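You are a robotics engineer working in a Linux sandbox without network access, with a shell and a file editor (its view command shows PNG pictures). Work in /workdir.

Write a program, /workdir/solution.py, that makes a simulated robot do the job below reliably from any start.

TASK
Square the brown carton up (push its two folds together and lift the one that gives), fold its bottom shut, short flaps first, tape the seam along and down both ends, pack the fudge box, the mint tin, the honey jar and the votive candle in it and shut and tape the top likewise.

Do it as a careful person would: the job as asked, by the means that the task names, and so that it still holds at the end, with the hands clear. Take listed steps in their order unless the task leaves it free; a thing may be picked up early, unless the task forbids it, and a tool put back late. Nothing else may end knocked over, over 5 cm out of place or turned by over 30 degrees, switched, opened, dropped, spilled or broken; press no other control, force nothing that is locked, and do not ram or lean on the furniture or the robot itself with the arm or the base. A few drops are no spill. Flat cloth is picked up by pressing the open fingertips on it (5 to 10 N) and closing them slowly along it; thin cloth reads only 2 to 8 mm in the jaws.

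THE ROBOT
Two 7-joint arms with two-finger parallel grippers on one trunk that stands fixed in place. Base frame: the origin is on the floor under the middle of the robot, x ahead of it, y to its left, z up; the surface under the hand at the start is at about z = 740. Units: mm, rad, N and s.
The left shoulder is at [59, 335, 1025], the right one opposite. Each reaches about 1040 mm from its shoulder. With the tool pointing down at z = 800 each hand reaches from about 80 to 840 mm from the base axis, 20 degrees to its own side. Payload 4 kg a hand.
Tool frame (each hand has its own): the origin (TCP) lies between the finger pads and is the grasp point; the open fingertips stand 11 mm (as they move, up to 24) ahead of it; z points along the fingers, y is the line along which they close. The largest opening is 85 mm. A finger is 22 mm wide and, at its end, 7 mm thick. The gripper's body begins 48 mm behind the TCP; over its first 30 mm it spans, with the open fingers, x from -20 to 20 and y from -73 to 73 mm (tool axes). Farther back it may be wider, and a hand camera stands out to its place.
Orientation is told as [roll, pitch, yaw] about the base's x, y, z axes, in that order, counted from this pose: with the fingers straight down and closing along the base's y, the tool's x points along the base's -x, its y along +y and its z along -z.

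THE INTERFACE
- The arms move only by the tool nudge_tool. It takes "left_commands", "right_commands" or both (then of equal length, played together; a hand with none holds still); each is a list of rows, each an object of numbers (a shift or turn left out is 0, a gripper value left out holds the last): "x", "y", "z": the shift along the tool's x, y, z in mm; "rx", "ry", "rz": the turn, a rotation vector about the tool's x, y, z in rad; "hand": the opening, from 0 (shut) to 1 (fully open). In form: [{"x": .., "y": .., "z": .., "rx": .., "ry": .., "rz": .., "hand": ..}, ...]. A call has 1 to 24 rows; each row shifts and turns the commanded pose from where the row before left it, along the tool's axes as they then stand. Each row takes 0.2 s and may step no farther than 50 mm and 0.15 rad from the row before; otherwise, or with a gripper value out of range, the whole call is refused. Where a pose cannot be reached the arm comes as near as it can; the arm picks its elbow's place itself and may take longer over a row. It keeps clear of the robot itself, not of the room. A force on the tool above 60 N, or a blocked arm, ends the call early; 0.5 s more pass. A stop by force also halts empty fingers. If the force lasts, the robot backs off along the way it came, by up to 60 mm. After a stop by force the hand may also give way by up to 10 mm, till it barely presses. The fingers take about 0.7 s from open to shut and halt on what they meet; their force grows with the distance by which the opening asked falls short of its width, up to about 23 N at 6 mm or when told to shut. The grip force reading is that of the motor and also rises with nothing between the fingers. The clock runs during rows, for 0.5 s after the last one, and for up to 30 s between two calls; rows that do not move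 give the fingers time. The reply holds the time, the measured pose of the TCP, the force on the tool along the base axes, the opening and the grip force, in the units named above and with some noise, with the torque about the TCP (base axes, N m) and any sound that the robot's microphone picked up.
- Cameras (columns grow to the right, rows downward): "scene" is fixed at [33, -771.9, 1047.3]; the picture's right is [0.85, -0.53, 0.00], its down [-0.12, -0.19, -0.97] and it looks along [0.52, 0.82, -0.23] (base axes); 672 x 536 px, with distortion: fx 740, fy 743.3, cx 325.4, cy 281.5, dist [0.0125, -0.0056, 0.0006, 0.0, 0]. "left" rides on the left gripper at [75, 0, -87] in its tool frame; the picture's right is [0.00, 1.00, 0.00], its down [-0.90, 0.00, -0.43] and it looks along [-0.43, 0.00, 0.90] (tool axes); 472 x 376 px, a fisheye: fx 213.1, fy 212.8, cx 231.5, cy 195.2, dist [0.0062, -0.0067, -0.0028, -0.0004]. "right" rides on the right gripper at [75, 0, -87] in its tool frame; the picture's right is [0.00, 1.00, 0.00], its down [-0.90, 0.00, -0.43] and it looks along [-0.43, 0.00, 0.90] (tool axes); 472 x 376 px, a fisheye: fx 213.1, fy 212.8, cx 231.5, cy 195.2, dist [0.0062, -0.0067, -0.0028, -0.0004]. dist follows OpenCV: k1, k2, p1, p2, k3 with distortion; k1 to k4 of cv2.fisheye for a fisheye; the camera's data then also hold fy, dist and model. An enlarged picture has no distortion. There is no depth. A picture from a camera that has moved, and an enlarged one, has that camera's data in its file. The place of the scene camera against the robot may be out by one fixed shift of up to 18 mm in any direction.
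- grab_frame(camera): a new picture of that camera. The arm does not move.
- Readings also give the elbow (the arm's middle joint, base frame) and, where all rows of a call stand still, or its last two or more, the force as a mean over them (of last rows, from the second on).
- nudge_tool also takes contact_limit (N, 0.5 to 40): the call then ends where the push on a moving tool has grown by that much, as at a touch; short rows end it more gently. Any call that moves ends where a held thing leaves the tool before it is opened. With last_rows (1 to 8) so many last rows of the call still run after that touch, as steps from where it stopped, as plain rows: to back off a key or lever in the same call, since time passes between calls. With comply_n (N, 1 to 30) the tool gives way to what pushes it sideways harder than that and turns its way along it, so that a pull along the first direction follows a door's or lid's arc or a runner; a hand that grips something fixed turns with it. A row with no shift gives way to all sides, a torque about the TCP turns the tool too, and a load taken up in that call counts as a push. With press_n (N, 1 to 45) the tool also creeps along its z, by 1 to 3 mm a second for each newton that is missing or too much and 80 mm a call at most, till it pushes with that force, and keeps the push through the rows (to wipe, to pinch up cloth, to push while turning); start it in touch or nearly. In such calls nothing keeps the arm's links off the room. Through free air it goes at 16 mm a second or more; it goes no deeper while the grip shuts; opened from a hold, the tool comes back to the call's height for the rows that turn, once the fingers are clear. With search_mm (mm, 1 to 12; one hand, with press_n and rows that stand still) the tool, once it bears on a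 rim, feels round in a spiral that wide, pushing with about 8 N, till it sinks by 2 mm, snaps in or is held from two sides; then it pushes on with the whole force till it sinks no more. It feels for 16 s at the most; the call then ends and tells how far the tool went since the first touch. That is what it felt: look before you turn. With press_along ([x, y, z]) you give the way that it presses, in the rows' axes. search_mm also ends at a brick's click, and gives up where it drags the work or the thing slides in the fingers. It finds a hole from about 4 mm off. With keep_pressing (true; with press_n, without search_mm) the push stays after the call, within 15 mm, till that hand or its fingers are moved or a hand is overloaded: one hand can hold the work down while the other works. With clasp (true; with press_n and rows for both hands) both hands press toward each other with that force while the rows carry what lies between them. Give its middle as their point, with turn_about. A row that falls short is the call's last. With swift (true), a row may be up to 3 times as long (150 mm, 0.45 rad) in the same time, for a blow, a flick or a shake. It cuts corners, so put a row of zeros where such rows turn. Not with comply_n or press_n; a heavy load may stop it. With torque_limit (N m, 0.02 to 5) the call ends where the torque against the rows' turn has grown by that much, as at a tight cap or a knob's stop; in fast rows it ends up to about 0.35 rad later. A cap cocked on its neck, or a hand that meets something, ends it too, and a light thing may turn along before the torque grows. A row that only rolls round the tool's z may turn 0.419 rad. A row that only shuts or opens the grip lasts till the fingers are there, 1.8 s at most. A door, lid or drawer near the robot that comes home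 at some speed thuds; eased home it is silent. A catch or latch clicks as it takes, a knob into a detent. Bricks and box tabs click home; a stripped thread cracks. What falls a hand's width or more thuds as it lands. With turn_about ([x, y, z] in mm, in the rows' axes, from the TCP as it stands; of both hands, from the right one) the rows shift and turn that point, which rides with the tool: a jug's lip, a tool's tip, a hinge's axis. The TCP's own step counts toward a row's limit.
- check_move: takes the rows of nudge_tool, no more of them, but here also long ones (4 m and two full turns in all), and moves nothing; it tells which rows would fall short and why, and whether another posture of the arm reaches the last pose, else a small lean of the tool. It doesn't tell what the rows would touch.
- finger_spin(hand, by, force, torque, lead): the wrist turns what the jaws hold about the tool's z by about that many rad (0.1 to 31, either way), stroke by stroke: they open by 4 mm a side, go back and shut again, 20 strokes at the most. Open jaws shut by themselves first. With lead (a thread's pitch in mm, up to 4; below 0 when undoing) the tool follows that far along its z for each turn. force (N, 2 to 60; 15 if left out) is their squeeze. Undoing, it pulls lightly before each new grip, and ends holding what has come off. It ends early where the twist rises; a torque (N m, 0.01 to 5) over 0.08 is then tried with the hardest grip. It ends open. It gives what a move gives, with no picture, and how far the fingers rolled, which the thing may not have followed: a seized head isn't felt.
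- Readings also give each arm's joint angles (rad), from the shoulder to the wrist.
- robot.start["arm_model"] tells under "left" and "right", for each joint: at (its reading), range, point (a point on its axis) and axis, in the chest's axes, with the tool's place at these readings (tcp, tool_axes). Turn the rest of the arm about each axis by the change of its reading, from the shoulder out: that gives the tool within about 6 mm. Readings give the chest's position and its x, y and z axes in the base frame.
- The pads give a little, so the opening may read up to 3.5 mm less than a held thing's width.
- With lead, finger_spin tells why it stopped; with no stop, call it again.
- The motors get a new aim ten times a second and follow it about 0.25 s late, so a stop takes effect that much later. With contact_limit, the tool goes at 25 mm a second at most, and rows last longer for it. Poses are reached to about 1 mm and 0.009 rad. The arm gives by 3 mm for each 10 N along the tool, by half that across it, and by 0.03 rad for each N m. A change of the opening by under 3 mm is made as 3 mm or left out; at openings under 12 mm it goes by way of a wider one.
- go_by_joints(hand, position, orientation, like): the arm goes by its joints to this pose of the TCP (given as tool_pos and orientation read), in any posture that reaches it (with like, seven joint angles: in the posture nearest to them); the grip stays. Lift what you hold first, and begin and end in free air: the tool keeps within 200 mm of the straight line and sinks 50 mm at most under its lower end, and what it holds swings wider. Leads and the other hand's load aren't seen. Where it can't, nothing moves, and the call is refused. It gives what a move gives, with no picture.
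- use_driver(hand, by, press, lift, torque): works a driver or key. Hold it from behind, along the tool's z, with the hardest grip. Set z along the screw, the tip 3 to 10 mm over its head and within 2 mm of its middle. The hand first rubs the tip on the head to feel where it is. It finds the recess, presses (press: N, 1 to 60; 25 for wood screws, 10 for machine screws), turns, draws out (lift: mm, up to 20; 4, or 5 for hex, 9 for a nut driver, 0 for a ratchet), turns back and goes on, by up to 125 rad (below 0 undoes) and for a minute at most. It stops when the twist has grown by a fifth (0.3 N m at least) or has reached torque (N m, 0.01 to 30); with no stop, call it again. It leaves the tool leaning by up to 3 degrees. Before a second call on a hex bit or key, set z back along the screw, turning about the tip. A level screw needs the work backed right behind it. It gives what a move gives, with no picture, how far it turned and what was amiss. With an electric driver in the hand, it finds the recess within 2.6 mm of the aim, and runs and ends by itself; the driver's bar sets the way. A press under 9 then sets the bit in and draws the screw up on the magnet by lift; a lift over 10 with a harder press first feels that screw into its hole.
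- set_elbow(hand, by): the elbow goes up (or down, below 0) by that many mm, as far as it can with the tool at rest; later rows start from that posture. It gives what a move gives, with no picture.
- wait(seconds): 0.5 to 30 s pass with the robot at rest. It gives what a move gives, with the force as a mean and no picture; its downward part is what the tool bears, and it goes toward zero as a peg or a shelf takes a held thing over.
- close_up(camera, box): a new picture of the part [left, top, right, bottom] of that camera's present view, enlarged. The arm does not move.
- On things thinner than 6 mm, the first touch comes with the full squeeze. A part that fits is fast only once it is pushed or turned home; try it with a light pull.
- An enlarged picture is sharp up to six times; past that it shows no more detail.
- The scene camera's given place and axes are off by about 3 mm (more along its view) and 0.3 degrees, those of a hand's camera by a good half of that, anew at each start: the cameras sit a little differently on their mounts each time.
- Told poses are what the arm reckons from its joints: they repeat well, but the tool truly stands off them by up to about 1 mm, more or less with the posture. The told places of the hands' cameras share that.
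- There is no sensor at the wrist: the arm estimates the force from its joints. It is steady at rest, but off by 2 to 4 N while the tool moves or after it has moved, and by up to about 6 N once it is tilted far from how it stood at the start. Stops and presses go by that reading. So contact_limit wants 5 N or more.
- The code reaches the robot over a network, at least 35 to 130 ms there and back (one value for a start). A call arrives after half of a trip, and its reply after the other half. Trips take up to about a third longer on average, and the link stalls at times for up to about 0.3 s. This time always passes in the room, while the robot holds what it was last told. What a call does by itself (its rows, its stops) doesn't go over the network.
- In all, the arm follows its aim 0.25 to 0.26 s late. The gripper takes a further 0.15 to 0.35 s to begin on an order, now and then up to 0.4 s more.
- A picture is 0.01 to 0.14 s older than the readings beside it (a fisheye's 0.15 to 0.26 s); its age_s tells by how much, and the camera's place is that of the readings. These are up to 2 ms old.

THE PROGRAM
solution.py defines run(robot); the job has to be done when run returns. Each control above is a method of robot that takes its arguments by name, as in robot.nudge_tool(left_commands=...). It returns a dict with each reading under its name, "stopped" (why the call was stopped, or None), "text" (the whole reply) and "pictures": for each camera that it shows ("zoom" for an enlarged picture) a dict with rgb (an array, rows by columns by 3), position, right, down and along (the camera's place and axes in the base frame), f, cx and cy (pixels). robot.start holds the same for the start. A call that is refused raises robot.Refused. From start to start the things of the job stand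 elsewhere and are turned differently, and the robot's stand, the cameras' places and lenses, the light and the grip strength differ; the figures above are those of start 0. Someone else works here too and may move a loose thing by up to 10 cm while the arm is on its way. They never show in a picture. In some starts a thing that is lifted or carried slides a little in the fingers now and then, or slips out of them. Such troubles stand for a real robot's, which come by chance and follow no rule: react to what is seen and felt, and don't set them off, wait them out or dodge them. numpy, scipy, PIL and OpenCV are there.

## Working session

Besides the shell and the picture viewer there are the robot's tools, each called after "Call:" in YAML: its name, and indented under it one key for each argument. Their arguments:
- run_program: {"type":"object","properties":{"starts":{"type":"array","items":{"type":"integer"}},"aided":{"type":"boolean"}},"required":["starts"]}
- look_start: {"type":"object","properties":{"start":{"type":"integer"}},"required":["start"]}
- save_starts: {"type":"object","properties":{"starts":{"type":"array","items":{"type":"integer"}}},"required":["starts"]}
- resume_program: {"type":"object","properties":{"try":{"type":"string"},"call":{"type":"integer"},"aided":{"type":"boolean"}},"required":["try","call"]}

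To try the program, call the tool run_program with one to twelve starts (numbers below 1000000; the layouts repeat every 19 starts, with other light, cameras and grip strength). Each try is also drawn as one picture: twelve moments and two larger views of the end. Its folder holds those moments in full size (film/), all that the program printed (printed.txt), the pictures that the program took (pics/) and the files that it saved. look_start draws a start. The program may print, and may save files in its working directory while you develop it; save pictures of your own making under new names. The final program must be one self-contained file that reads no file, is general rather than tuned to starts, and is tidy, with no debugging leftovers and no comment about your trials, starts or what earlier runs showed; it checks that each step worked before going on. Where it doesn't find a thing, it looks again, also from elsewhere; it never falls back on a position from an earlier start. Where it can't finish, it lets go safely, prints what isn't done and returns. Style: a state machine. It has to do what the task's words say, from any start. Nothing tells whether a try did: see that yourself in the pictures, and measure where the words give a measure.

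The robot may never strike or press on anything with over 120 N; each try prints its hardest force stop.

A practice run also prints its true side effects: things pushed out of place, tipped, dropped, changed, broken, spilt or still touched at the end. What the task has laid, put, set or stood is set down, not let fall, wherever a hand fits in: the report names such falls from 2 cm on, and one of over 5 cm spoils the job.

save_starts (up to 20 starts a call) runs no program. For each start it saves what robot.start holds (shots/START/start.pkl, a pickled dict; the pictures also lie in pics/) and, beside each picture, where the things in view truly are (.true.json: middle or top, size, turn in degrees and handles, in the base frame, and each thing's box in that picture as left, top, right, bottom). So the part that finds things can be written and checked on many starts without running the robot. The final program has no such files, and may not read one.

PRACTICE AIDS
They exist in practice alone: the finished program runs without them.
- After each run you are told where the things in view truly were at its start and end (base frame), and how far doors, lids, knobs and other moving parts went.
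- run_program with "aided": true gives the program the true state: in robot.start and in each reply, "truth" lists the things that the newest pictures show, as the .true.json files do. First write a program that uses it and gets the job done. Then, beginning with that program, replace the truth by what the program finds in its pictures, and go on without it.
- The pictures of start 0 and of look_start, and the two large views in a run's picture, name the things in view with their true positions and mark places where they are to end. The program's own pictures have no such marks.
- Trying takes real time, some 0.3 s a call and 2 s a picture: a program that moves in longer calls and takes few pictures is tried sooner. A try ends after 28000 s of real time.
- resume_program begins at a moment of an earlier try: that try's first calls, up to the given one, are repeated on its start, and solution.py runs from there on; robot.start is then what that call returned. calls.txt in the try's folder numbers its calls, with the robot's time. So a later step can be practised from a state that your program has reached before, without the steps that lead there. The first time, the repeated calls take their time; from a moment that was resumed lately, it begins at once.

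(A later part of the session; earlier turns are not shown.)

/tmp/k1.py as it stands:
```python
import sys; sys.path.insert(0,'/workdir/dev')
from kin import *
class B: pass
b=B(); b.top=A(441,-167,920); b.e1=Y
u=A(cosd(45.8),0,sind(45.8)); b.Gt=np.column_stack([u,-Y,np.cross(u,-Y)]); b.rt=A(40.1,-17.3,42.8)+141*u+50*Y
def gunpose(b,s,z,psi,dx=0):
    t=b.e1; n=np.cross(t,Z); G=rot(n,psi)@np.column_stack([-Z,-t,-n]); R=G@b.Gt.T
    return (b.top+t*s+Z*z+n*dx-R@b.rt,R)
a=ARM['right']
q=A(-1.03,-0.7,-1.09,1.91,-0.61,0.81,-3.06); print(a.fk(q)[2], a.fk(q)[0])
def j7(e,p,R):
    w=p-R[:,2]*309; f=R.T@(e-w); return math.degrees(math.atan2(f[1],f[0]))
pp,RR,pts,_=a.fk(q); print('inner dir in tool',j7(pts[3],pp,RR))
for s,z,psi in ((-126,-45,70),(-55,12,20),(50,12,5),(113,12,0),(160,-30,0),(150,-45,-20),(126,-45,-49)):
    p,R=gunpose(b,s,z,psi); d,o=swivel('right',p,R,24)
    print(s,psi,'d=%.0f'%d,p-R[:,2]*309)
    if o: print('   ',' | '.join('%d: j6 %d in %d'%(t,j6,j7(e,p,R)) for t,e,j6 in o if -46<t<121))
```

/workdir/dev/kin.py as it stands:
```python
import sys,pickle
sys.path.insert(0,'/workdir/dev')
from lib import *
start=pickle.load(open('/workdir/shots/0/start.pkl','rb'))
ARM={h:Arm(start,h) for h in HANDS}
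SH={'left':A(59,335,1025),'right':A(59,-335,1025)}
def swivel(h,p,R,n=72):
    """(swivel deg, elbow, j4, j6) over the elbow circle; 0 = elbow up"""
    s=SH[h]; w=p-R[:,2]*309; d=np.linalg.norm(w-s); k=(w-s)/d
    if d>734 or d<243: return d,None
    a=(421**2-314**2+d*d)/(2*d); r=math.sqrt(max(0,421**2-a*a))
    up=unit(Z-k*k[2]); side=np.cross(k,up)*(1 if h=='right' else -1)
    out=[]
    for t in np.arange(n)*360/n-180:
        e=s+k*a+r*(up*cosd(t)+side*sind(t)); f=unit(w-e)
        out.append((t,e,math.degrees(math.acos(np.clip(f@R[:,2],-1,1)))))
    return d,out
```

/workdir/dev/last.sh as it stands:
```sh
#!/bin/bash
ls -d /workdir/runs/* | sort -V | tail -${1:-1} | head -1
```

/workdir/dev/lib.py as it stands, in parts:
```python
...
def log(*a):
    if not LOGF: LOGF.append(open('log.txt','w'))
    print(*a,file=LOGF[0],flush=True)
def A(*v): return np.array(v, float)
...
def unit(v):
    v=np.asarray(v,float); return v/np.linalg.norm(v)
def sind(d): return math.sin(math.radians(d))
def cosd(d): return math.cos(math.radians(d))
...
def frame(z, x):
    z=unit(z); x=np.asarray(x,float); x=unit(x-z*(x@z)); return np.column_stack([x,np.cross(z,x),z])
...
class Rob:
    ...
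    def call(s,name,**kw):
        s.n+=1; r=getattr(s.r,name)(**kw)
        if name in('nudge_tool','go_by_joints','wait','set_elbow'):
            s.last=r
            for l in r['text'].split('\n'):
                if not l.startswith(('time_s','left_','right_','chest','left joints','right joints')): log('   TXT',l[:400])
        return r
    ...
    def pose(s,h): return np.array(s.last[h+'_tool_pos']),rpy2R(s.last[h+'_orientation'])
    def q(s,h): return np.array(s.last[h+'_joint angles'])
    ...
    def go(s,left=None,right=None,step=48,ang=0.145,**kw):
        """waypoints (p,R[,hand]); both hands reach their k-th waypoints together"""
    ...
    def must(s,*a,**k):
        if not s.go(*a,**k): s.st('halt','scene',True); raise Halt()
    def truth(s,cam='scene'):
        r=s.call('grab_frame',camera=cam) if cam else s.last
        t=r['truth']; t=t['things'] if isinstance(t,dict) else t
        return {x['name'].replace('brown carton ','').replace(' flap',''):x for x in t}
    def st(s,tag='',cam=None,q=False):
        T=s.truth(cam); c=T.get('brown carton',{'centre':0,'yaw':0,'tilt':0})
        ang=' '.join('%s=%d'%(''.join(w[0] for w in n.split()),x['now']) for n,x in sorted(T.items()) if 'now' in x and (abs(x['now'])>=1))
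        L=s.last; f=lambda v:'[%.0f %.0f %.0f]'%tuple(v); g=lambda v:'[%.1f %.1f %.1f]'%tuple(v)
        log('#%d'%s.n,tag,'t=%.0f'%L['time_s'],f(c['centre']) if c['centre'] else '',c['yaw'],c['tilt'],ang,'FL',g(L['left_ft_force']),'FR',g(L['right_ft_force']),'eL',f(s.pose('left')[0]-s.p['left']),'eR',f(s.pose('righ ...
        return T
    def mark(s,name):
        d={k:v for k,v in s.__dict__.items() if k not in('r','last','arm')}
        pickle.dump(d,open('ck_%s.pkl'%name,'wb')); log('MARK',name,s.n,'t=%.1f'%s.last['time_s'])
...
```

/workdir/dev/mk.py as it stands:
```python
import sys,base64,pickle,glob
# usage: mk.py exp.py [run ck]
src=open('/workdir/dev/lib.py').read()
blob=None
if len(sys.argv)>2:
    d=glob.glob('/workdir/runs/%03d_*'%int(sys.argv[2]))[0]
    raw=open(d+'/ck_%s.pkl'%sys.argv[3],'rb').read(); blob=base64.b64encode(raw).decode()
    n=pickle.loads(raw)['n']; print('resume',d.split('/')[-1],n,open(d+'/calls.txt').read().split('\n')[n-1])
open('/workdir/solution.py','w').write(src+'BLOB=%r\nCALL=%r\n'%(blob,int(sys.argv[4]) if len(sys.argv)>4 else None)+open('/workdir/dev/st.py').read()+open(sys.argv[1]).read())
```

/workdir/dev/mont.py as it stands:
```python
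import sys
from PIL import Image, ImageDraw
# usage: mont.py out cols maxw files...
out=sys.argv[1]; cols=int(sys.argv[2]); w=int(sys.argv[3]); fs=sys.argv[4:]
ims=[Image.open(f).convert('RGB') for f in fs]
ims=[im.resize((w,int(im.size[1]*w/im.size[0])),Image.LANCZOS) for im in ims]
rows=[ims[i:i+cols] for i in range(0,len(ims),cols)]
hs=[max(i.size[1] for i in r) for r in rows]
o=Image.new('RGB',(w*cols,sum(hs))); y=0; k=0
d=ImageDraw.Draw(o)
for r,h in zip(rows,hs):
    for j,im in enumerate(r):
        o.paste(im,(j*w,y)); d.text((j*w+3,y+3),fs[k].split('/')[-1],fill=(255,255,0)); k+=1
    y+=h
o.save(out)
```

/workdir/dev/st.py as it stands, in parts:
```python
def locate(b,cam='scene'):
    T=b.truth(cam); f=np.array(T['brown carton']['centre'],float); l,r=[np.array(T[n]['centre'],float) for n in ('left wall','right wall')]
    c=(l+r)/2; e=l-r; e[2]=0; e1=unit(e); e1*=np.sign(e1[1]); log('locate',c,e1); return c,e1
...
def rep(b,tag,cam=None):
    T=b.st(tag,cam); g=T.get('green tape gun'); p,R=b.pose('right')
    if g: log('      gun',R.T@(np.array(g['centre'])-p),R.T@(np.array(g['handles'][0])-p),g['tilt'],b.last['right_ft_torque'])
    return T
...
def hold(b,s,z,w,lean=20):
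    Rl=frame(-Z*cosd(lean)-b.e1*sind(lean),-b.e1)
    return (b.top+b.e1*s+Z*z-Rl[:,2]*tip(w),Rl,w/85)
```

```bash
cd /workdir; cat > /tmp/k2.py <<'EOF'
exec(open('/tmp/k1.py').read().split("a=ARM")[0])
def j7(e,p,R):
    w=p-R[:,2]*309; f=R.T@(e-w); return math.degrees(math.atan2(f[1],f[0]))
for top in ((441,-167),(360,-250),(520,-250),(400,0),(520,0)):
  for al in (60,75,90,105):
    b.top=A(*top,920); b.e1=A(cosd(al),sind(al),0); out=[]
    for s,z,psi in ((-126,-45,70),(-126,-45,55),(-55,12,20),(160,-30,0),(126,-45,-49)):
        p,R=gunpose(b,s,z,psi); d,o=swivel('right',p,R,72)
        if not o: out.append('d=%d'%d); continue
        ok=[(t,e) for t,e,j6 in o if -60<=t<=150 and j6<112 and -165<j7(e,p,R)<-10]
        out.append('%4d..%4d'%(ok[0][0],ok[-1][0])+(' %s'%ok[0][1].round() if psi>50 else '') if ok else 'none')
    print(top,al,' | '.join(out))
EOF
python3 /tmp/k2.py; python3 -c "
from PIL import Image
im=Image.open('/workdir/runs/038_start0/film.png'); print(im.size); w,h=im.size; im.crop((0,int(h*0.55),w,h)).save('/workdir/pics/m.png')"
```

```text
(441, -167) 60 d=202 | d=169 |  -60..  65 |  -60..  55 | d=774
(441, -167) 75   90.. 150 [-219. -649.  990.] |   80.. 150 [-197. -646. 1147.] |    0.. 110 |  -60..  60 |  -60..  -5
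(441, -167) 90  100.. 150 [ -86. -722.  946.] |   90.. 150 [ -81. -729. 1076.] |   35.. 135 |  -60..  70 |  -60..  25
(441, -167) 105  115.. 150 [  71. -734.  892.] |  105.. 150 [  64. -755.  999.] |   55.. 150 |  -35..  80 |  -60..  35
(360, -250) 60  105.. 150 [-337. -420.  911.] |  100.. 150 [-351. -430. 1039.] |   85.. 150 |  -60..  50 |  -60..  -5
(360, -250) 75  105.. 150 [-265. -581.  919.] |  100.. 150 [-274. -592. 1027.] |   65.. 150 |  -60..  55 |  -60..  15
(360, -250) 90  115.. 150 [-134. -681.  882.] |  105.. 150 [-154. -697.  997.] |   70.. 150 |  -60..  60 |  -60..  25
(360, -250) 105  125.. 150 [  19. -721.  861.] |  120.. 150 [   6. -743.  937.] |   85.. 150 |  -45..  70 |  -60..  30
(520, -250) 60   80.. 150 [-243. -628. 1041.] | d=241 |  -15.. 100 |  -60..  65 | d=755
(520, -250) 75   95.. 150 [-141. -702.  971.] |   80.. 150 [-126. -699. 1129.] |   20.. 130 |  -60..  70 |  -60..  25
(520, -250) 90  110.. 150 [   2. -737.  913.] |   95.. 150 [  -7. -750. 1045.] |   45.. 145 |  -35..  80 |  -60..  35
(520, -250) 105  140.. 150 [ 192. -697.  857.] |  125.. 150 [ 165. -734.  941.] |   70.. 150 |  -15..  95 |  -60..  40
(400, 0) 60 d=120 | d=113 |  -60..  45 |  -60..  40 | d=900
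(400, 0) 75 d=129 | d=104 |  -60..  60 |  -60..  55 | d=848
(400, 0) 90 d=236 | d=208 |  -25..  90 |  -60..  65 | d=782
(400, 0) 105   90.. 150 [  74. -755.  996.] |   75.. 150 [  89. -733. 1160.] |   15.. 120 |  -60..  70 |  -60..  20
(520, 0) 60 d=41 | d=73 |  -60..  60 |  -60..  65 | d=955
(520, 0) 75 d=172 | d=163 |  -45..  80 |  -60..  70 | d=889
(520, 0) 90   80.. 150 [  89. -754. 1046.] |   65.. 150 [ 114. -706. 1216.] |   -5.. 110 |  -60..  80 | d=810
(520, 0) 105   95.. 150 [ 181. -735.  975.] |   75.. 150 [ 192. -716. 1145.] |   20.. 130 |  -50..  85 |  -60..  55
(1280, 1000)
```

View /workdir/pics/m.png

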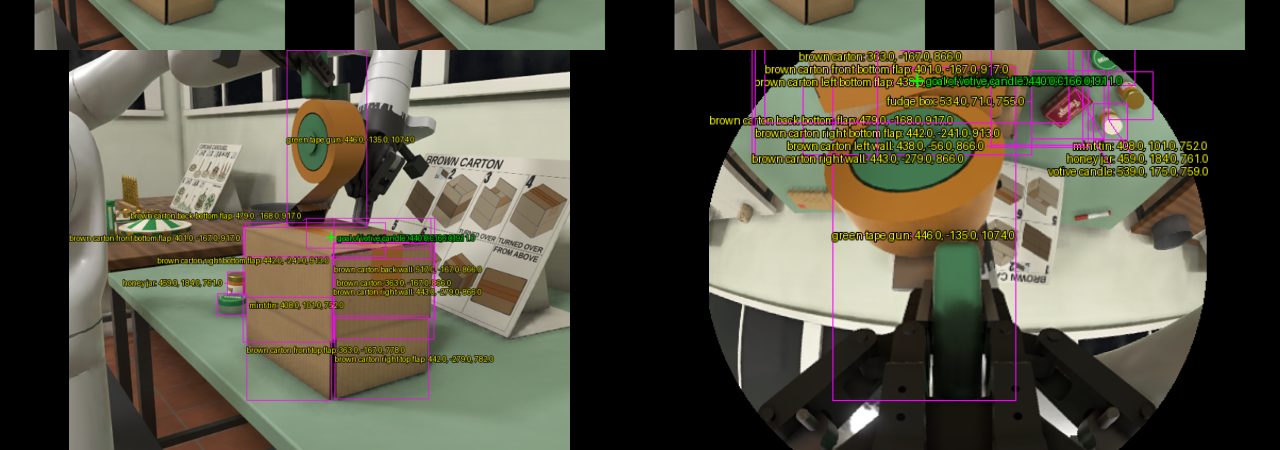

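```bash
cd /workdir; cat >> dev/st.py <<'EOF'
def calib(b,cam='right'):
    g=b.truth(cam)['green tape gun']; p,R=b.pose('right')
    c=R.T@(np.array(g['centre'])-p); h=R.T@(np.array(g['handles'][0])-p)
    u=unit((c-h)*A(1,0,1)); b.Gt=np.column_stack([u,Y,np.cross(u,Y)]); b.rt=c+141*u-50*Y
    log('calib',c,h,math.degrees(math.atan2(u[2],-u[0])),b.rt)
def roof(b,s,depth=-10):
    b.must(left=[hold(b,s,80,62),hold(b,s,42,62)])
    b.must(left=[hold(b,s,28,62),hold(b,s,28,44),hold(b,s,28,44),hold(b,s,28,44),hold(b,s,12,44),hold(b,s,12,26),hold(b,s,12,26),hold(b,s,12,26),hold(b,s,depth,26)],step=8); b.st('roof')
EOF
cat > dev/e3.py <<'EOF'
def main(b):
    c,e1=locate(b)
    b.top=A(c[0],c[1],920); b.e1=t=e1; n=np.cross(t,Z)
    gu=A(cosd(36),sind(36),0); gw=np.cross(Z,gu); g0=A(527,-513,769)
    p=g0-gu*70-gw*17+Z*7; R=frame(-Z,-gu)
    b.must(right=[(b.p['right']-Y*100+Z*20,None),(p+Z*250,R,0.6),(p+Z*80,R)]); T=b.st('above','right',q=True)
    b.must(right=[(p,R)],step=25); b.must(right=[(None,None,0)]); b.call('wait',seconds=0.5)
    b.must(right=[(p+Z*150,R)],step=15); b.must(right=[(p+Z*330,R)]); T=rep(b,'lift','right')
    b.must(right=[(A(480,-480,1110),frame(-Z,X))],left=[hold(b,0,120,62)],ang=0.12); calib(b)
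    G=lambda s,z,psi:gunpose(b,s,z,psi)
    b.must(right=[G(-190,40,30),G(-160,-40,70)],ang=0.12); rep(b,'near','scene'); calib(b); log(b.q('right'),b.last['right_elbow'])
    roof(b,0); b.st('pic','left'); b.mark('hold')
    b.must(right=[G(-134,-40,70)],step=20); b.must(right=[G(-120,-40,70)],step=5); rep(b,'wall')
    b.must(right=[G(-120,-4,70)],step=8); rep(b,'edge')
    b.must(right=[G(-113.5-7*cosd(a),7*sind(a),psi) for a,psi in ((30,60),(60,45),(90,30))]+[G(-90,6,25),G(-60,6,20)],step=12,ang=0.1); rep(b,'s -60','scene')
    Rl=frame(A(0,-.8,-.6),Z)
    b.must(left=[hold(b,0,25,26),hold(b,50,60,26),(b.top+A(90,300,-20),frame(A(-.2,-1,-.1),A(1,0,.3)),1)]); rep(b,'left off','left'); log(b.q('left'),b.last['left_elbow'])
    b.must(right=[G(0,6,15),G(50,6,10),G(105,6,5)],step=14); rep(b,'end','left'); log(b.q('right'),b.last['right_elbow'])
    b.mark('end')
    b.must(right=[G(120,10,0),G(160,10,0)],step=14); rep(b,'over','left')
    for a in range(10,80,8):
        b.must(right=[G(113.5+60*cosd(a)+12.5*sind(a),-60*sind(a)+12.5*cosd(a),0)],step=10); txt=b.last['text']; rep(b,'a %d'%a)
        if 'snap' in txt: break
    b.st('pic','left'); b.must(right=[G(190,40,0)]); b.call('wait',seconds=1); b.st('pic','left'); b.mark('cut')
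EOF
python3 dev/mk.py dev/e3.py 35 long
```

```text
resume 035_start0 58 58 127.5 s nudge_tool
```

Call:
resume_program:
  try: "035_start0"
  call: 58
  aided: true

```text
start 0: the program ran to its end; ended at 181 s after 43 calls; force stops 0; side effects: favor gun is still touched; picture: runs/039_start0/film.png
truly, at the start (base frame, mm): brown carton middle [431.0, -118.0, 742.0], turned -86.0 degrees; fudge box middle [534.0, 71.0, 755.0], turned -25.0 degrees; brown carton inside top [386.0, -121.0, 818.0], turned -86.0 degrees; mint tin middle [408.0, 101.0, 752.0], turned 139.0 degrees; honey jar middle [459.0, 184.0, 761.0], turned -97.0 degrees; votive candle middle [539.0, 175.0, 759.0], turned -90.0 degrees; brown carton back top flap middle [530.0, -261.0, 751.0], turned to 0.0 degrees (shut 90.0, open 0.0); brown carton back wall middle [442.0, -268.0, 751.0], turned to 178.0 degrees (shut 90.0, open 0.0); brown carton right top flap middle [529.0, -296.0, 744.0], turned to -0.0 degrees (shut 90.0, open 0.0); brown carton right wall middle [444.0, -303.0, 744.0], turned to 2.0 degrees (shut 90.0, open 0.0); brown carton front top flap middle [519.0, -112.0, 742.0], turned to 0.0 degrees (shut 90.0, open 0.0); brown carton left top flap middle [513.0, -77.0, 748.0], turned to 0.0 degrees (shut 90.0, open 0.0); brown carton left wall middle [428.0, -83.0, 748.0], turned to 2.0 degrees (shut 90.0, open 0.0); brown carton back bottom flap middle [353.0, -274.0, 751.0], turned to 0.0 degrees (shut 90.0, open 0.0); brown carton right bottom flap middle [360.0, -309.0, 744.0], turned to -0.0 degrees (shut 90.0, open 0.0); brown carton front bottom flap middle [342.0, -125.0, 742.0], turned to 0.0 degrees (shut 90.0, open 0.0)
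truly, at the end (base frame, mm): brown carton middle [357.0, -188.0, 866.0], turned -88.0 degrees; fudge box middle [534.0, 71.0, 755.0], turned -25.0 degrees; brown carton inside top [434.0, -185.0, 911.0], turned -88.0 degrees; mint tin middle [408.0, 101.0, 752.0], turned 139.0 degrees; honey jar middle [459.0, 184.0, 761.0], turned -97.0 degrees; votive candle middle [539.0, 175.0, 759.0], turned -90.0 degrees; green tape gun middle [433.0, -32.0, 1099.0], turned -110.0 degrees; brown carton left wall middle [431.0, -75.0, 866.0], turned to 88.7 degrees (shut 90.0, open 0.0); brown carton left top flap middle [431.0, -75.0, 782.0], turned to -0.0 degrees (shut 90.0, open 0.0); brown carton left bottom flap middle [431.0, -113.0, 913.0], turned to 90.0 degrees (shut 90.0, open 0.0); brown carton back wall middle [511.0, -186.0, 866.0], turned to 91.3 degrees (shut 90.0, open 0.0); brown carton front bottom flap middle [396.0, -187.0, 917.0], turned to 90.3 degrees (shut 90.0, open 0.0); brown carton back bottom flap middle [473.0, -187.0, 917.0], turned to 90.3 degrees (shut 90.0, open 0.0); brown carton back top flap middle [511.0, -186.0, 778.0], turned to -0.1 degrees (shut 90.0, open 0.0); leaflet middle [821.0, -63.0, 873.0], turned -97.0 degrees; brown carton right bottom flap middle [437.0, -261.0, 913.0], turned to 90.3 degrees (shut 90.0, open 0.0)
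truly, parts that move: brown carton back top flap turns from 90 (shut) to 0 (open) degrees: 0 at the start, -0.1 to 1.8 on the way, -0.1 at the end; brown carton back wall turns from 90 (shut) to 0 (open) degrees: 178 at the start, 90.5 to 178 on the way, 91.3 at the end; brown carton right top flap turns from 90 (shut) to 0 (open) degrees: -0 at the start, -0 to -0 on the way, -0 at the end; brown carton right wall turns from 90 (shut) to 0 (open) degrees: 2 at the start, 2 to 89.5 on the way, 88.7 at the end; brown carton front top flap turns from 90 (shut) to 0 (open) degrees: 0 at the start, 0 to 1.4 on the way, 0.7 at the end; brown carton left top flap turns from 90 (shut) to 0 (open) degrees: 0 at the start, 0 to 0 on the way, -0 at the end; brown carton left wall turns from 90 (shut) to 0 (open) degrees: 2 at the start, 2 to 89.5 on the way, 88.7 at the end; brown carton back bottom flap turns from 90 (shut) to 0 (open) degrees: 0 at the start, 0 to 90.3 on the way, 90.3 at the end
```

```bash
cd /workdir; D=$(dev/last.sh); cat $D/log.txt | sed 's/ bw=[0-9]*//; s/ [lr][wb]=[0-9]*//g' | cut -c1-200; python3 dev/mont.py pics/m.png 3 520 $(ls $D/pics/*.png | tail -9)
```

```text
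locate [ 437.5 -171.   866. ] [-0.02  1.    0.  ]
#61 above t=131 [361 -171 866] -89.0 90 bb=50 bt=1 fb=51 FL [1.9 2.3 -1.1] FR [0.8 0.8 0.0] eL [1 -0 -1] eR [1 -0 0] g 0/18 51/0 [ 0.49  0.71 -0.19  0.98 -0.39  1.26 -0.52] [-0.26  0.64  0.41  1.66 -0
#67 lift t=139 [361 -171 866] -89.0 90 bb=50 bt=1 fb=51 FL [1.7 1.9 -1.1] FR [1.3 -0.8 -5.1] eL [1 -0 -1] eR [-0 0 -0] g 0/18 22/23
      gun [-58.68  17.25  60.42] [ 7.5  -0.24 -6.37] 46 [-0.45, 0.12, 0.09]
calib [-58.67  17.39  60.51] [ 6.62  0.29 -6.17] 45.60508891558862 [-157.31  -32.61  161.26]
#71 near t=147 [361 -171 866] -89.0 90 bb=50 bt=1 fb=51 FL [1.5 1.8 -0.2] FR [2.2 0.1 -2.6] eL [1 -1 -0] eR [0 1 0] g 62/0 22/23
      gun [-58.13  17.63  59.9 ] [ 7.43 -0.08 -6.09] 90 [-0.47, -0.09, 0.48]
calib [-58.13  17.63  59.9 ] [ 7.43 -0.08 -6.09] 45.18572317682849 [-157.51  -32.37  159.92]
[-1.12  0.9   0.12  1.79 -1.15  1.59  1.45] [200.1, -629.9, 1285.0]
#74 roof t=151 [361 -171 866] -89.0 90 bb=90 bt=1 fb=90 FL [0.0 4.6 15.8] FR [3.8 -1.0 -3.3] eL [2 -2 11] eR [0 1 0] g 26/1 22/23
#75 pic t=151 [361 -171 866] -89.0 90 bb=90 fb=90 FL [0.0 4.6 15.8] FR [3.8 -1.0 -3.3] eL [2 -2 11] eR [0 1 0] g 26/1 22/23
MARK hold 75 t=151.0
   TXT heard: rip
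#77 wall t=153 [362 -171 866] -89.0 90 bb=90 fb=90 FL [0.0 5.1 16.0] FR [5.5 -12.2 -1.9] eL [2 -1 11] eR [-1 -6 1] g 26/1 22/22
      gun [-58.33  17.53  60.27] [ 7.41 -0.28 -6.23] 90 [-0.78, 0.01, 0.91]
   TXT heard: rip
#78 edge t=155 [362 -171 866] -89.0 90 bb=90 fb=90 FL [0.2 5.2 16.1] FR [4.8 -9.3 -6.5] eL [2 -1 11] eR [-1 -5 -0] g 26/1 22/23
      gun [-58.95  18.31  60.13] [ 6.85 -0.49 -6.36] 91 [-1.18, -0.39, 0.5]
   TXT heard: rip, rip
   TXT heard: rip
#81 s -60 t=161 [362 -171 866] -89.0 90 bb=90 fb=90 FL [0.1 4.3 15.1] FR [2.2 -2.2 1.5] eL [2 -1 11] eR [-1 1 2] g 26/1 22/23
      gun [-59.05  16.85  60.26] [ 6.76  0.61 -6.19] 90 [0.29, -0.14, 0.5]
   TXT stopped in row 3 (left hand): the held thing left the tool; the commanded pose is now the measured one
   TXT heard: rip
#84 left off t=165 [362 -171 866] -89.0 90 bb=90 bt=1 fb=90 FL [0.5 3.2 -1.5] FR [4.8 -1.2 0.7] eL [0 1 0] eR [0 -0 3] g 85/0 22/23
      gun [-58.96  16.82  60.03] [ 7.52  0.12 -6.77] 90 [0.66, -0.01, 0.5]
[-0.58  1.29 -0.71  1.47 -0.69  1.25  1.06] [393.9, 555.9, 1144.9]
   TXT heard: rip, rip, rip
#86 end t=169 [362 -165 871] -89.0 90 bb=90 bt=1 fb=90 FL [0.6 3.2 -1.5] FR [3.6 -0.9 7.9] eL [0 -0 1] eR [1 -1 4] g 85/0 22/23
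      gun [-58.33  16.75  59.96] [ 7.29  0.19 -5.66] 90 [0.5, -0.06, 0.32]
[-0.96 -0.66 -0.94  1.94 -0.74  0.84  0.16] [-96.9, -121.1, 1354.2]
MARK end 86 t=169.2
#88 over t=171 [362 -171 866] -89.0 90 bb=90 bt=1 fb=90 FL [0.7 3.4 -1.8] FR [2.0 -1.7 -4.7] eL [0 -0 1] eR [0 -0 -3] g 85/0 22/23
      gun [-58.72  16.7   59.47] [ 7.01  0.6  -6.56] 90 [0.29, -0.37, 0.27]
#89 a 10 t=172 [362 -171 866] -89.0 90 bb=90 bt=1 fb=90 FL [0.6 3.3 -1.9] FR [3.0 1.6 -5.8] eL [0 -0 0] eR [1 0 -3] g 85/0 22/23
      gun [-58.62  16.78  60.12] [ 7.87  0.62 -6.55] 90 [-0.3, -0.43, 0.01]
#90 a 18 t=173 [362 -171 866] -89.0 90 bb=90 bt=1 fb=90 FL [0.6 3.3 -1.9] FR [3.9 0.7 -4.6] eL [0 -0 1] eR [-0 1 -2] g 85/0 22/23
      gun [-58.94  16.9   59.25] [ 7.5   0.82 -6.06] 90 [0.02, -0.2, 0.24]
#91 a 26 t=174 [362 -171 866] -89.0 90 bb=90 bt=1 fb=90 FL [0.5 3.3 -1.7] FR [3.2 2.4 -5.4] eL [0 -0 0] eR [-0 -0 -2] g 85/0 22/23
      gun [-59.68  16.6   59.74] [ 7.44  0.4  -6.27] 90 [-0.08, -0.13, -0.11]
#92 a 34 t=175 [362 -171 866] -89.0 90 bb=90 bt=1 fb=90 FL [0.6 3.3 -1.8] FR [2.9 0.3 -4.7] eL [0 0 0] eR [-0 -0 -3] g 85/0 22/23
      gun [-59.08  16.93  60.21] [ 7.39 -0.3  -6.47] 90 [-0.07, -0.22, 0.14]
#93 a 42 t=175 [362 -171 866] -89.0 90 bb=90 bt=1 fb=90 FL [0.6 3.2 -1.9] FR [2.7 0.5 -4.8] eL [0 0 0] eR [-0 0 -3] g 85/0 22/23
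      gun [-59.56  16.5   59.58] [ 7.58  0.31 -6.41] 90 [0.05, -0.31, 0.17]
#94 a 50 t=176 [361 -171 866] -89.0 90 bb=90 bt=1 fb=90 FL [0.7 3.2 -1.9] FR [3.7 -0.7 -4.0] eL [0 -0 0] eR [0 -0 -2] g 85/0 22/23
      gun [-58.92  17.29  59.84] [ 7.21  0.21 -5.8 ] 90 [0.16, -0.08, 0.29]
#95 a 58 t=177 [361 -171 866] -89.0 90 bb=90 bt=1 fb=90 FL [0.6 3.3 -2.0] FR [3.5 3.4 5.1] eL [0 0 1] eR [1 3 4] g 85/0 22/24
      gun [-59.13  17.13  59.76] [ 7.26  0.33 -6.6 ] 90 [0.34, 0.06, 0.23]
#96 a 66 t=178 [361 -171 866] -89.0 90 bb=90 bt=1 fb=90 FL [0.7 3.3 -1.9] FR [3.2 5.8 13.3] eL [0 0 1] eR [2 4 8] g 85/0 23/23
      gun [-60.69  14.71  57.54] [ 7.76 -0.08 -6.5 ] 89 [0.72, -0.25, 0.12]
#97 a 74 t=178 [361 -171 866] -89.0 90 bb=90 bt=1 fb=90 FL [0.6 3.2 -2.0] FR [3.7 7.5 19.0] eL [0 0 1] eR [3 6 11] g 85/0 24/23
      gun [-61.51  11.46  56.35] [ 9.13  0.93 -6.83] 89 [0.88, -0.4, 0.3]
#98 pic t=178 [361 -171 866] -89.0 90 bb=90 bt=1 fb=90 FL [0.6 3.2 -2.0] FR [3.7 7.5 19.0] eL [0 0 1] eR [3 6 11] g 85/0 24/23
   TXT heard: snap
#101 pic t=181 [357 -188 866] -88.0 90 bb=90 fb=90 FL [0.7 3.4 -1.7] FR [1.4 -0.8 -4.1] eL [0 0 0] eR [-1 -0 -3] g 85/0 22/23
MARK cut 101 t=181.4
```

View /workdir/pics/m.png

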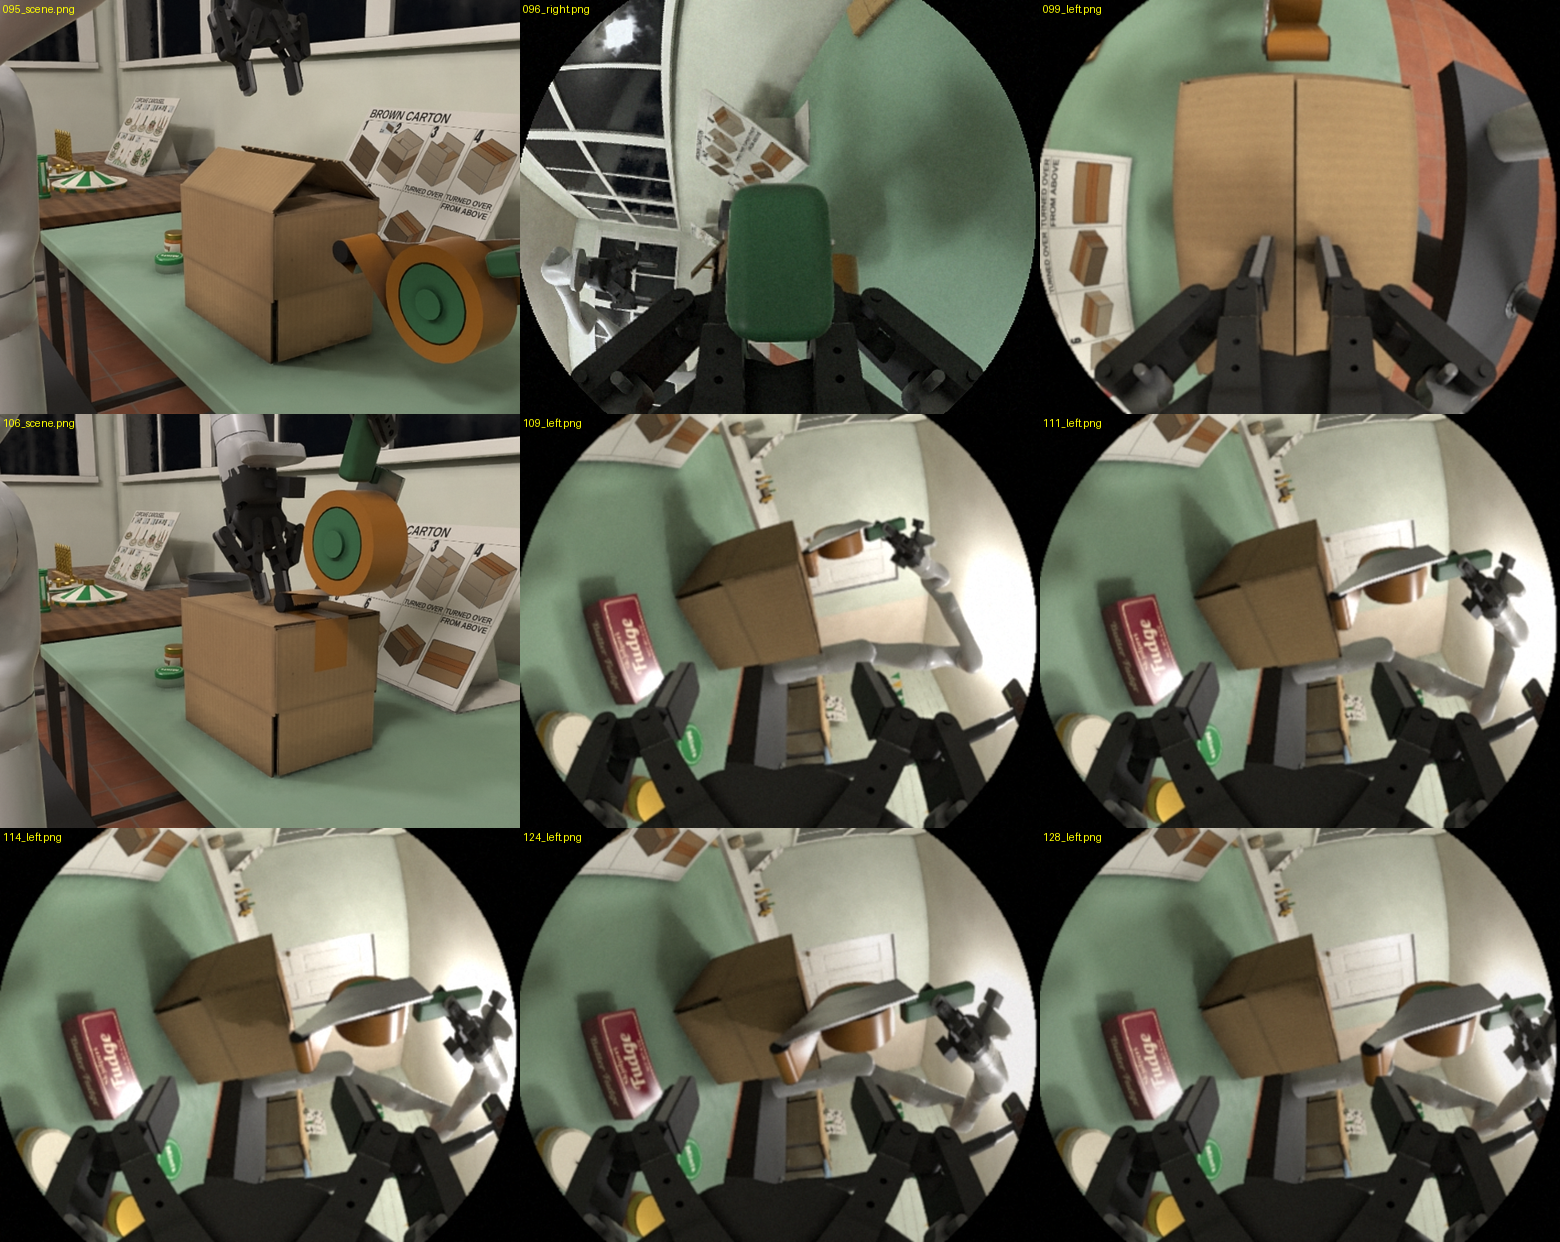

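```bash
cd /workdir; python3 - <<'EOF'
from PIL import Image
D='/workdir/runs/039_start0/pics/'
o=Image.new('RGB',(1560,520))
for i,n in enumerate(('114','124','128')):
    o.paste(Image.open(D+n+'_left.png').crop((190,110,370,290)).rotate(90).resize((520,520),Image.LANCZOS),(520*i,0))
o.save('/workdir/pics/m.png')
EOF
```

```text
(no output)
```

View /workdir/pics/m.png

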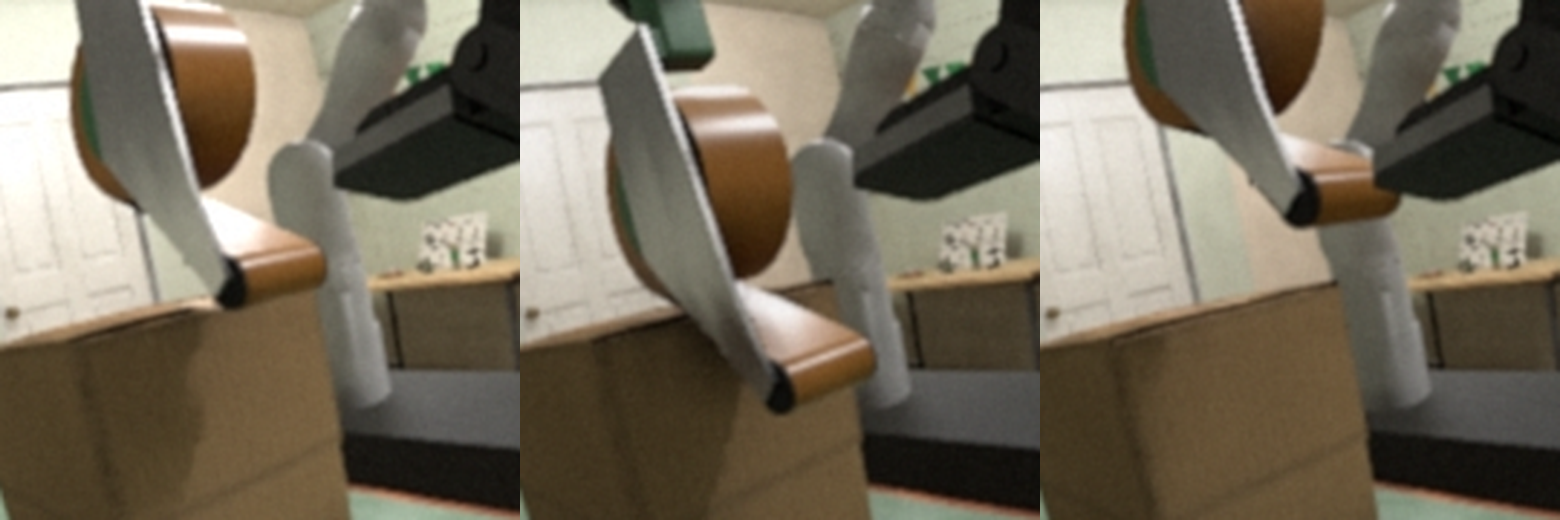

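```bash
cd /workdir; cat > dev/e3.py <<'EOF'
def main(b):
    t=b.e1; n=np.cross(t,Z)
    G=lambda s,z,psi:gunpose(b,s,z,psi)
    b.go(left=[(b.top+A(190,260,40),frame(A(-.65,-.75,-.1),A(0,0,1)),1)]); b.st('left','left'); log(b.q('left'),b.last['left_elbow'])
    b.must(right=[G(108,11,-10),G(110,11,-25)],step=14,ang=0.1); rep(b,'e0')
    for a,psi in ((30,-35),(60,-45),(90,-55)):
        b.must(right=[G(113.5+11*sind(a),11*cosd(a),psi)],step=15,ang=0.1); rep(b,'a %d'%a)
    b.st('pic','left'); b.mark('edge')
    for k,z in enumerate((-12,-24,-36,-48)):
        b.must(right=[G(122-3*k,z,-55)],step=6); rep(b,'z %d'%z)
    log(b.q('right'),b.last['right_elbow']); b.st('pic','left'); b.mark('low')
    for k in range(1,12):
        b.must(right=[G(113+10*k,-48,-55)],step=10); txt=b.last['text']; b.st('out %d'%k,'left' if k==3 else None)
        if 'snap' in txt: break
    b.st('pic','left')
    b.must(right=[G(200,60,-30),G(-100,120,10)]); b.st('pic','left');
    b.must(left=[(b.top+A(30,150,130),frame(A(0,-.8,-.6),A(0,0,1)),1)]); b.st('pic','left')
EOF
python3 dev/mk.py dev/e3.py 39 end
```

```text
resume 039_start0 86 86 169.3 s grab_frame
```

Call:
resume_program:
  try: "039_start0"
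  call: 86
  aided: true

```text
start 0: the program ran to its end; ended at 188 s after 15 calls; force stops 0; side effects: favor carton back top is still touched; favor gun is still touched; favor carton back bottom is still touched; picture: runs/040_start0/film.png
truly, at the start (base frame, mm): brown carton middle [431.0, -118.0, 742.0], turned -86.0 degrees; fudge box middle [534.0, 71.0, 755.0], turned -25.0 degrees; brown carton inside top [386.0, -121.0, 818.0], turned -86.0 degrees; mint tin middle [408.0, 101.0, 752.0], turned 139.0 degrees; honey jar middle [459.0, 184.0, 761.0], turned -97.0 degrees; votive candle middle [539.0, 175.0, 759.0], turned -90.0 degrees; brown carton back top flap middle [530.0, -261.0, 751.0], turned to 0.0 degrees (shut 90.0, open 0.0); brown carton back wall middle [442.0, -268.0, 751.0], turned to 178.0 degrees (shut 90.0, open 0.0); brown carton right top flap middle [529.0, -296.0, 744.0], turned to -0.0 degrees (shut 90.0, open 0.0); brown carton right wall middle [444.0, -303.0, 744.0], turned to 2.0 degrees (shut 90.0, open 0.0); brown carton front top flap middle [519.0, -112.0, 742.0], turned to 0.0 degrees (shut 90.0, open 0.0); brown carton left top flap middle [513.0, -77.0, 748.0], turned to 0.0 degrees (shut 90.0, open 0.0); brown carton left wall middle [428.0, -83.0, 748.0], turned to 2.0 degrees (shut 90.0, open 0.0); brown carton back bottom flap middle [353.0, -274.0, 751.0], turned to 0.0 degrees (shut 90.0, open 0.0); brown carton right bottom flap middle [360.0, -309.0, 744.0], turned to -0.0 degrees (shut 90.0, open 0.0); brown carton front bottom flap middle [342.0, -125.0, 742.0], turned to 0.0 degrees (shut 90.0, open 0.0)
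truly, at the end (base frame, mm): brown carton middle [347.0, 62.0, 855.0], turned 130.0 degrees; fudge box middle [537.0, 66.0, 755.0], turned -22.0 degrees; brown carton inside top [408.0, 126.0, 845.0], turned 130.0 degrees; mint tin middle [397.0, 117.0, 752.0], turned 147.0 degrees; honey jar middle [408.0, 168.0, 762.0], turned -23.0 degrees; votive candle middle [539.0, 175.0, 759.0], turned -90.0 degrees; brown carton back bottom flap middle [444.0, 143.0, 846.0], turned to 89.4 degrees (shut 90.0, open 0.0); brown carton right bottom flap middle [374.0, 166.0, 891.0], turned to 89.6 degrees (shut 90.0, open 0.0); brown carton right top flap middle [383.0, 85.0, 988.0], turned to 33.6 degrees (shut 90.0, open 0.0); brown carton back wall middle [484.0, 121.0, 891.0], turned to 87.7 degrees (shut 90.0, open 0.0); brown carton front bottom flap middle [368.0, 126.0, 818.0], turned to 62.6 degrees (shut 90.0, open 0.0); brown carton right wall middle [363.0, 154.0, 950.0], turned to 92.3 degrees (shut 90.0, open 0.0); green tape gun middle [429.0, 26.0, 1014.0], turned -90.0 degrees; brown carton left bottom flap middle [445.0, 85.0, 791.0], turned to 89.7 degrees (shut 90.0, open 0.0); brown carton back top flap middle [497.0, 57.0, 951.0], turned to -1.9 degrees (shut 90.0, open 0.0); brown carton left wall middle [468.0, 30.0, 796.0], turned to 92.3 degrees (shut 90.0, open 0.0)
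truly, parts that move: brown carton back top flap turns from 90 (shut) to 0 (open) degrees: 0 at the start, -4.2 to 2.4 on the way, -1.9 at the end; brown carton back wall turns from 90 (shut) to 0 (open) degrees: 178 at the start, 87.5 to 178 on the way, 87.7 at the end; brown carton right top flap turns from 90 (shut) to 0 (open) degrees: -0 at the start, -0 to 34.3 on the way, 33.6 at the end; brown carton right wall turns from 90 (shut) to 0 (open) degrees: 2 at the start, 2 to 92.5 on the way, 92.3 at the end; brown carton front top flap turns from 90 (shut) to 0 (open) degrees: 0 at the start, -0.4 to 0.6 on the way, -0.4 at the end; brown carton left top flap turns from 90 (shut) to 0 (open) degrees: 0 at the start, 0 to 0 on the way, 0 at the end; brown carton left wall turns from 90 (shut) to 0 (open) degrees: 2 at the start, 2 to 92.3 on the way, 92.3 at the end; brown carton back bottom flap turns from 90 (shut) to 0 (open) degrees: 0 at the start, 0 to 90.3 on the way, 89.4 at the end
```

```bash
cd /workdir; D=$(dev/last.sh); cat $D/log.txt | grep -v '  gun' | sed 's/ bw=[0-9]*//; s/ [lr][wb]=[0-9]*//g' | cut -c1-200; python3 dev/mont.py pics/m.png 3 520 $(ls $D/pics/*.png | tail -6)
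```

```text
   TXT the left forearm leant on something, up to 53 N
   TXT hardest press of base, trunk or arm so far: 51 N
   TXT stops so far: 2
   TXT stopped in row 4 (left hand): the arm was blocked (forearm on something outside); the commanded pose is now the measured one
STOP stopped in row 4 (left hand): the arm was blocked (forearm on something outside); the commanded pose is now the measured one
#88 left t=172 [358 9 857] 142.0 77 bb=51 fb=52 rt=1 FL [0.7 4.7 -1.8] FR [3.7 -2.2 -4.9] eL [0 0 0] eR [0 0 0] g 85/0 22/23
[-0.97  1.64 -0.63  1.94 -0.91  1.07  1.47] [293.0, 679.1, 1002.0]
   TXT the left forearm leant on something, up to 14 N
   TXT hardest press of base, trunk or arm so far: 51 N
   TXT stops so far: 2
#89 e0 t=177 [346 35 856] 129.0 73 bb=51 fb=52 rt=1 FL [0.1 4.5 -2.5] FR [2.0 0.6 -4.3] eL [0 0 1] eR [-0 -0 -0] g 85/0 22/23
   TXT the left forearm leant on something, up to 14 N
   TXT hardest press of base, trunk or arm so far: 51 N
   TXT stops so far: 2
#90 a 30 t=179 [349 39 859] 129.0 73 bb=51 fb=52 rt=1 FL [0.0 4.5 -2.8] FR [3.9 -1.0 -2.1] eL [0 0 1] eR [-0 1 0] g 85/0 22/22
   TXT the left forearm leant on something, up to 16 N
   TXT hardest press of base, trunk or arm so far: 51 N
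   TXT stops so far: 2
#91 a 60 t=181 [353 39 859] 135.0 73 bb=52 fb=54 rt=1 FL [0.1 6.0 -3.9] FR [4.3 0.0 -1.0] eL [0 0 1] eR [0 -0 0] g 85/0 22/23
   TXT the left forearm leant on something, up to 38 N
   TXT hardest press of base, trunk or arm so far: 51 N
   TXT stops so far: 2
#92 a 90 t=182 [348 53 854] 131.0 74 bb=79 fb=61 rt=14 FL [0.0 9.8 -7.1] FR [2.8 -2.5 2.2] eL [-1 0 3] eR [0 -3 3] g 85/0 22/23
#93 pic t=182 [348 53 854] 131.0 74 bb=79 fb=61 rt=14 FL [0.0 9.8 -7.1] FR [2.8 -2.5 2.2] eL [-1 0 3] eR [0 -3 3] g 85/0 22/23
MARK edge 93 t=181.9
   TXT the left forearm leant on something, up to 40 N
   TXT hardest press of base, trunk or arm so far: 51 N
   TXT stops so far: 2
#94 z -12 t=183 [346 57 850] 131.0 73 bb=85 bt=-4 fb=63 rt=20 FL [-0.4 9.8 -8.0] FR [5.0 -4.0 5.7] eL [-1 0 3] eR [0 -3 5] g 84/0 22/23
   TXT the left forearm leant on something, up to 41 N
   TXT hardest press of base, trunk or arm so far: 51 N
   TXT stops so far: 2
#95 z -24 t=184 [347 57 852] 131.0 73 bb=86 bt=-3 fb=63 rt=31 FL [0.1 9.3 -7.6] FR [4.6 -2.8 4.3] eL [-1 0 3] eR [-0 -2 5] g 85/0 22/22
   TXT the left forearm leant on something, up to 37 N
   TXT hardest press of base, trunk or arm so far: 51 N
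   TXT stops so far: 2
#96 z -36 t=185 [346 58 852] 130.0 73 bb=86 bt=-2 fb=63 rt=33 FL [1.3 8.2 -7.4] FR [1.2 -1.0 19.1] eL [-1 0 2] eR [-2 0 13] g 85/0 22/22
   TXT the left forearm leant on something, up to 28 N
   TXT hardest press of base, trunk or arm so far: 51 N
   TXT stops so far: 2
#97 z -48 t=186 [346 60 852] 130.0 73 bb=87 bt=-1 fb=63 rt=34 FL [2.6 8.0 -6.8] FR [-1.2 3.0 36.6] eL [-0 0 2] eR [-3 2 24] g 85/0 22/23
[-1.58 -0.98 -2.51  0.99  0.63  1.56 -0.76] [47.1, 23.1, 1255.1]
#98 pic t=186 [346 60 852] 130.0 73 bb=87 bt=-1 fb=63 rt=34 FL [2.6 8.0 -6.8] FR [-1.2 3.0 36.6] eL [-0 0 2] eR [-3 2 24] g 85/0 22/23
MARK low 98 t=186.5
   TXT the left forearm leant on something, up to 50 N
   TXT hardest press of base, trunk or arm so far: 51 N
   TXT stops so far: 2
#99 out 1 t=187 [346 62 852] 129.0 74 bb=89 bt=-1 fb=63 rt=34 FL [3.4 14.5 -9.3] FR [-1.7 -3.6 32.3] eL [-0 2 5] eR [-2 -3 23] g 84/0 22/22
   TXT the left forearm leant on something, up to 81 N
   TXT hardest press of base, trunk or arm so far: 80 N
   TXT stops so far: 3
   TXT stopped in row 1 (left hand): the arm was blocked (forearm on something outside); the commanded pose is now the measured one
STOP stopped in row 1 (left hand): the arm was blocked (forearm on something outside); the commanded pose is now the measured one
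#101 halt t=188 [347 62 855] 130.0 75 bb=89 bt=-1 fb=62 rt=33 FL [0.8 11.3 -10.5] FR [3.8 -6.1 4.6] eL [0 0 0] eR [0 0 0] g 83/0 22/23 [-0.97  1.64 -0.64  1.93 -0.9   1.11  1.45] [-1.6  -1.03 -2.49  0
HALT
```

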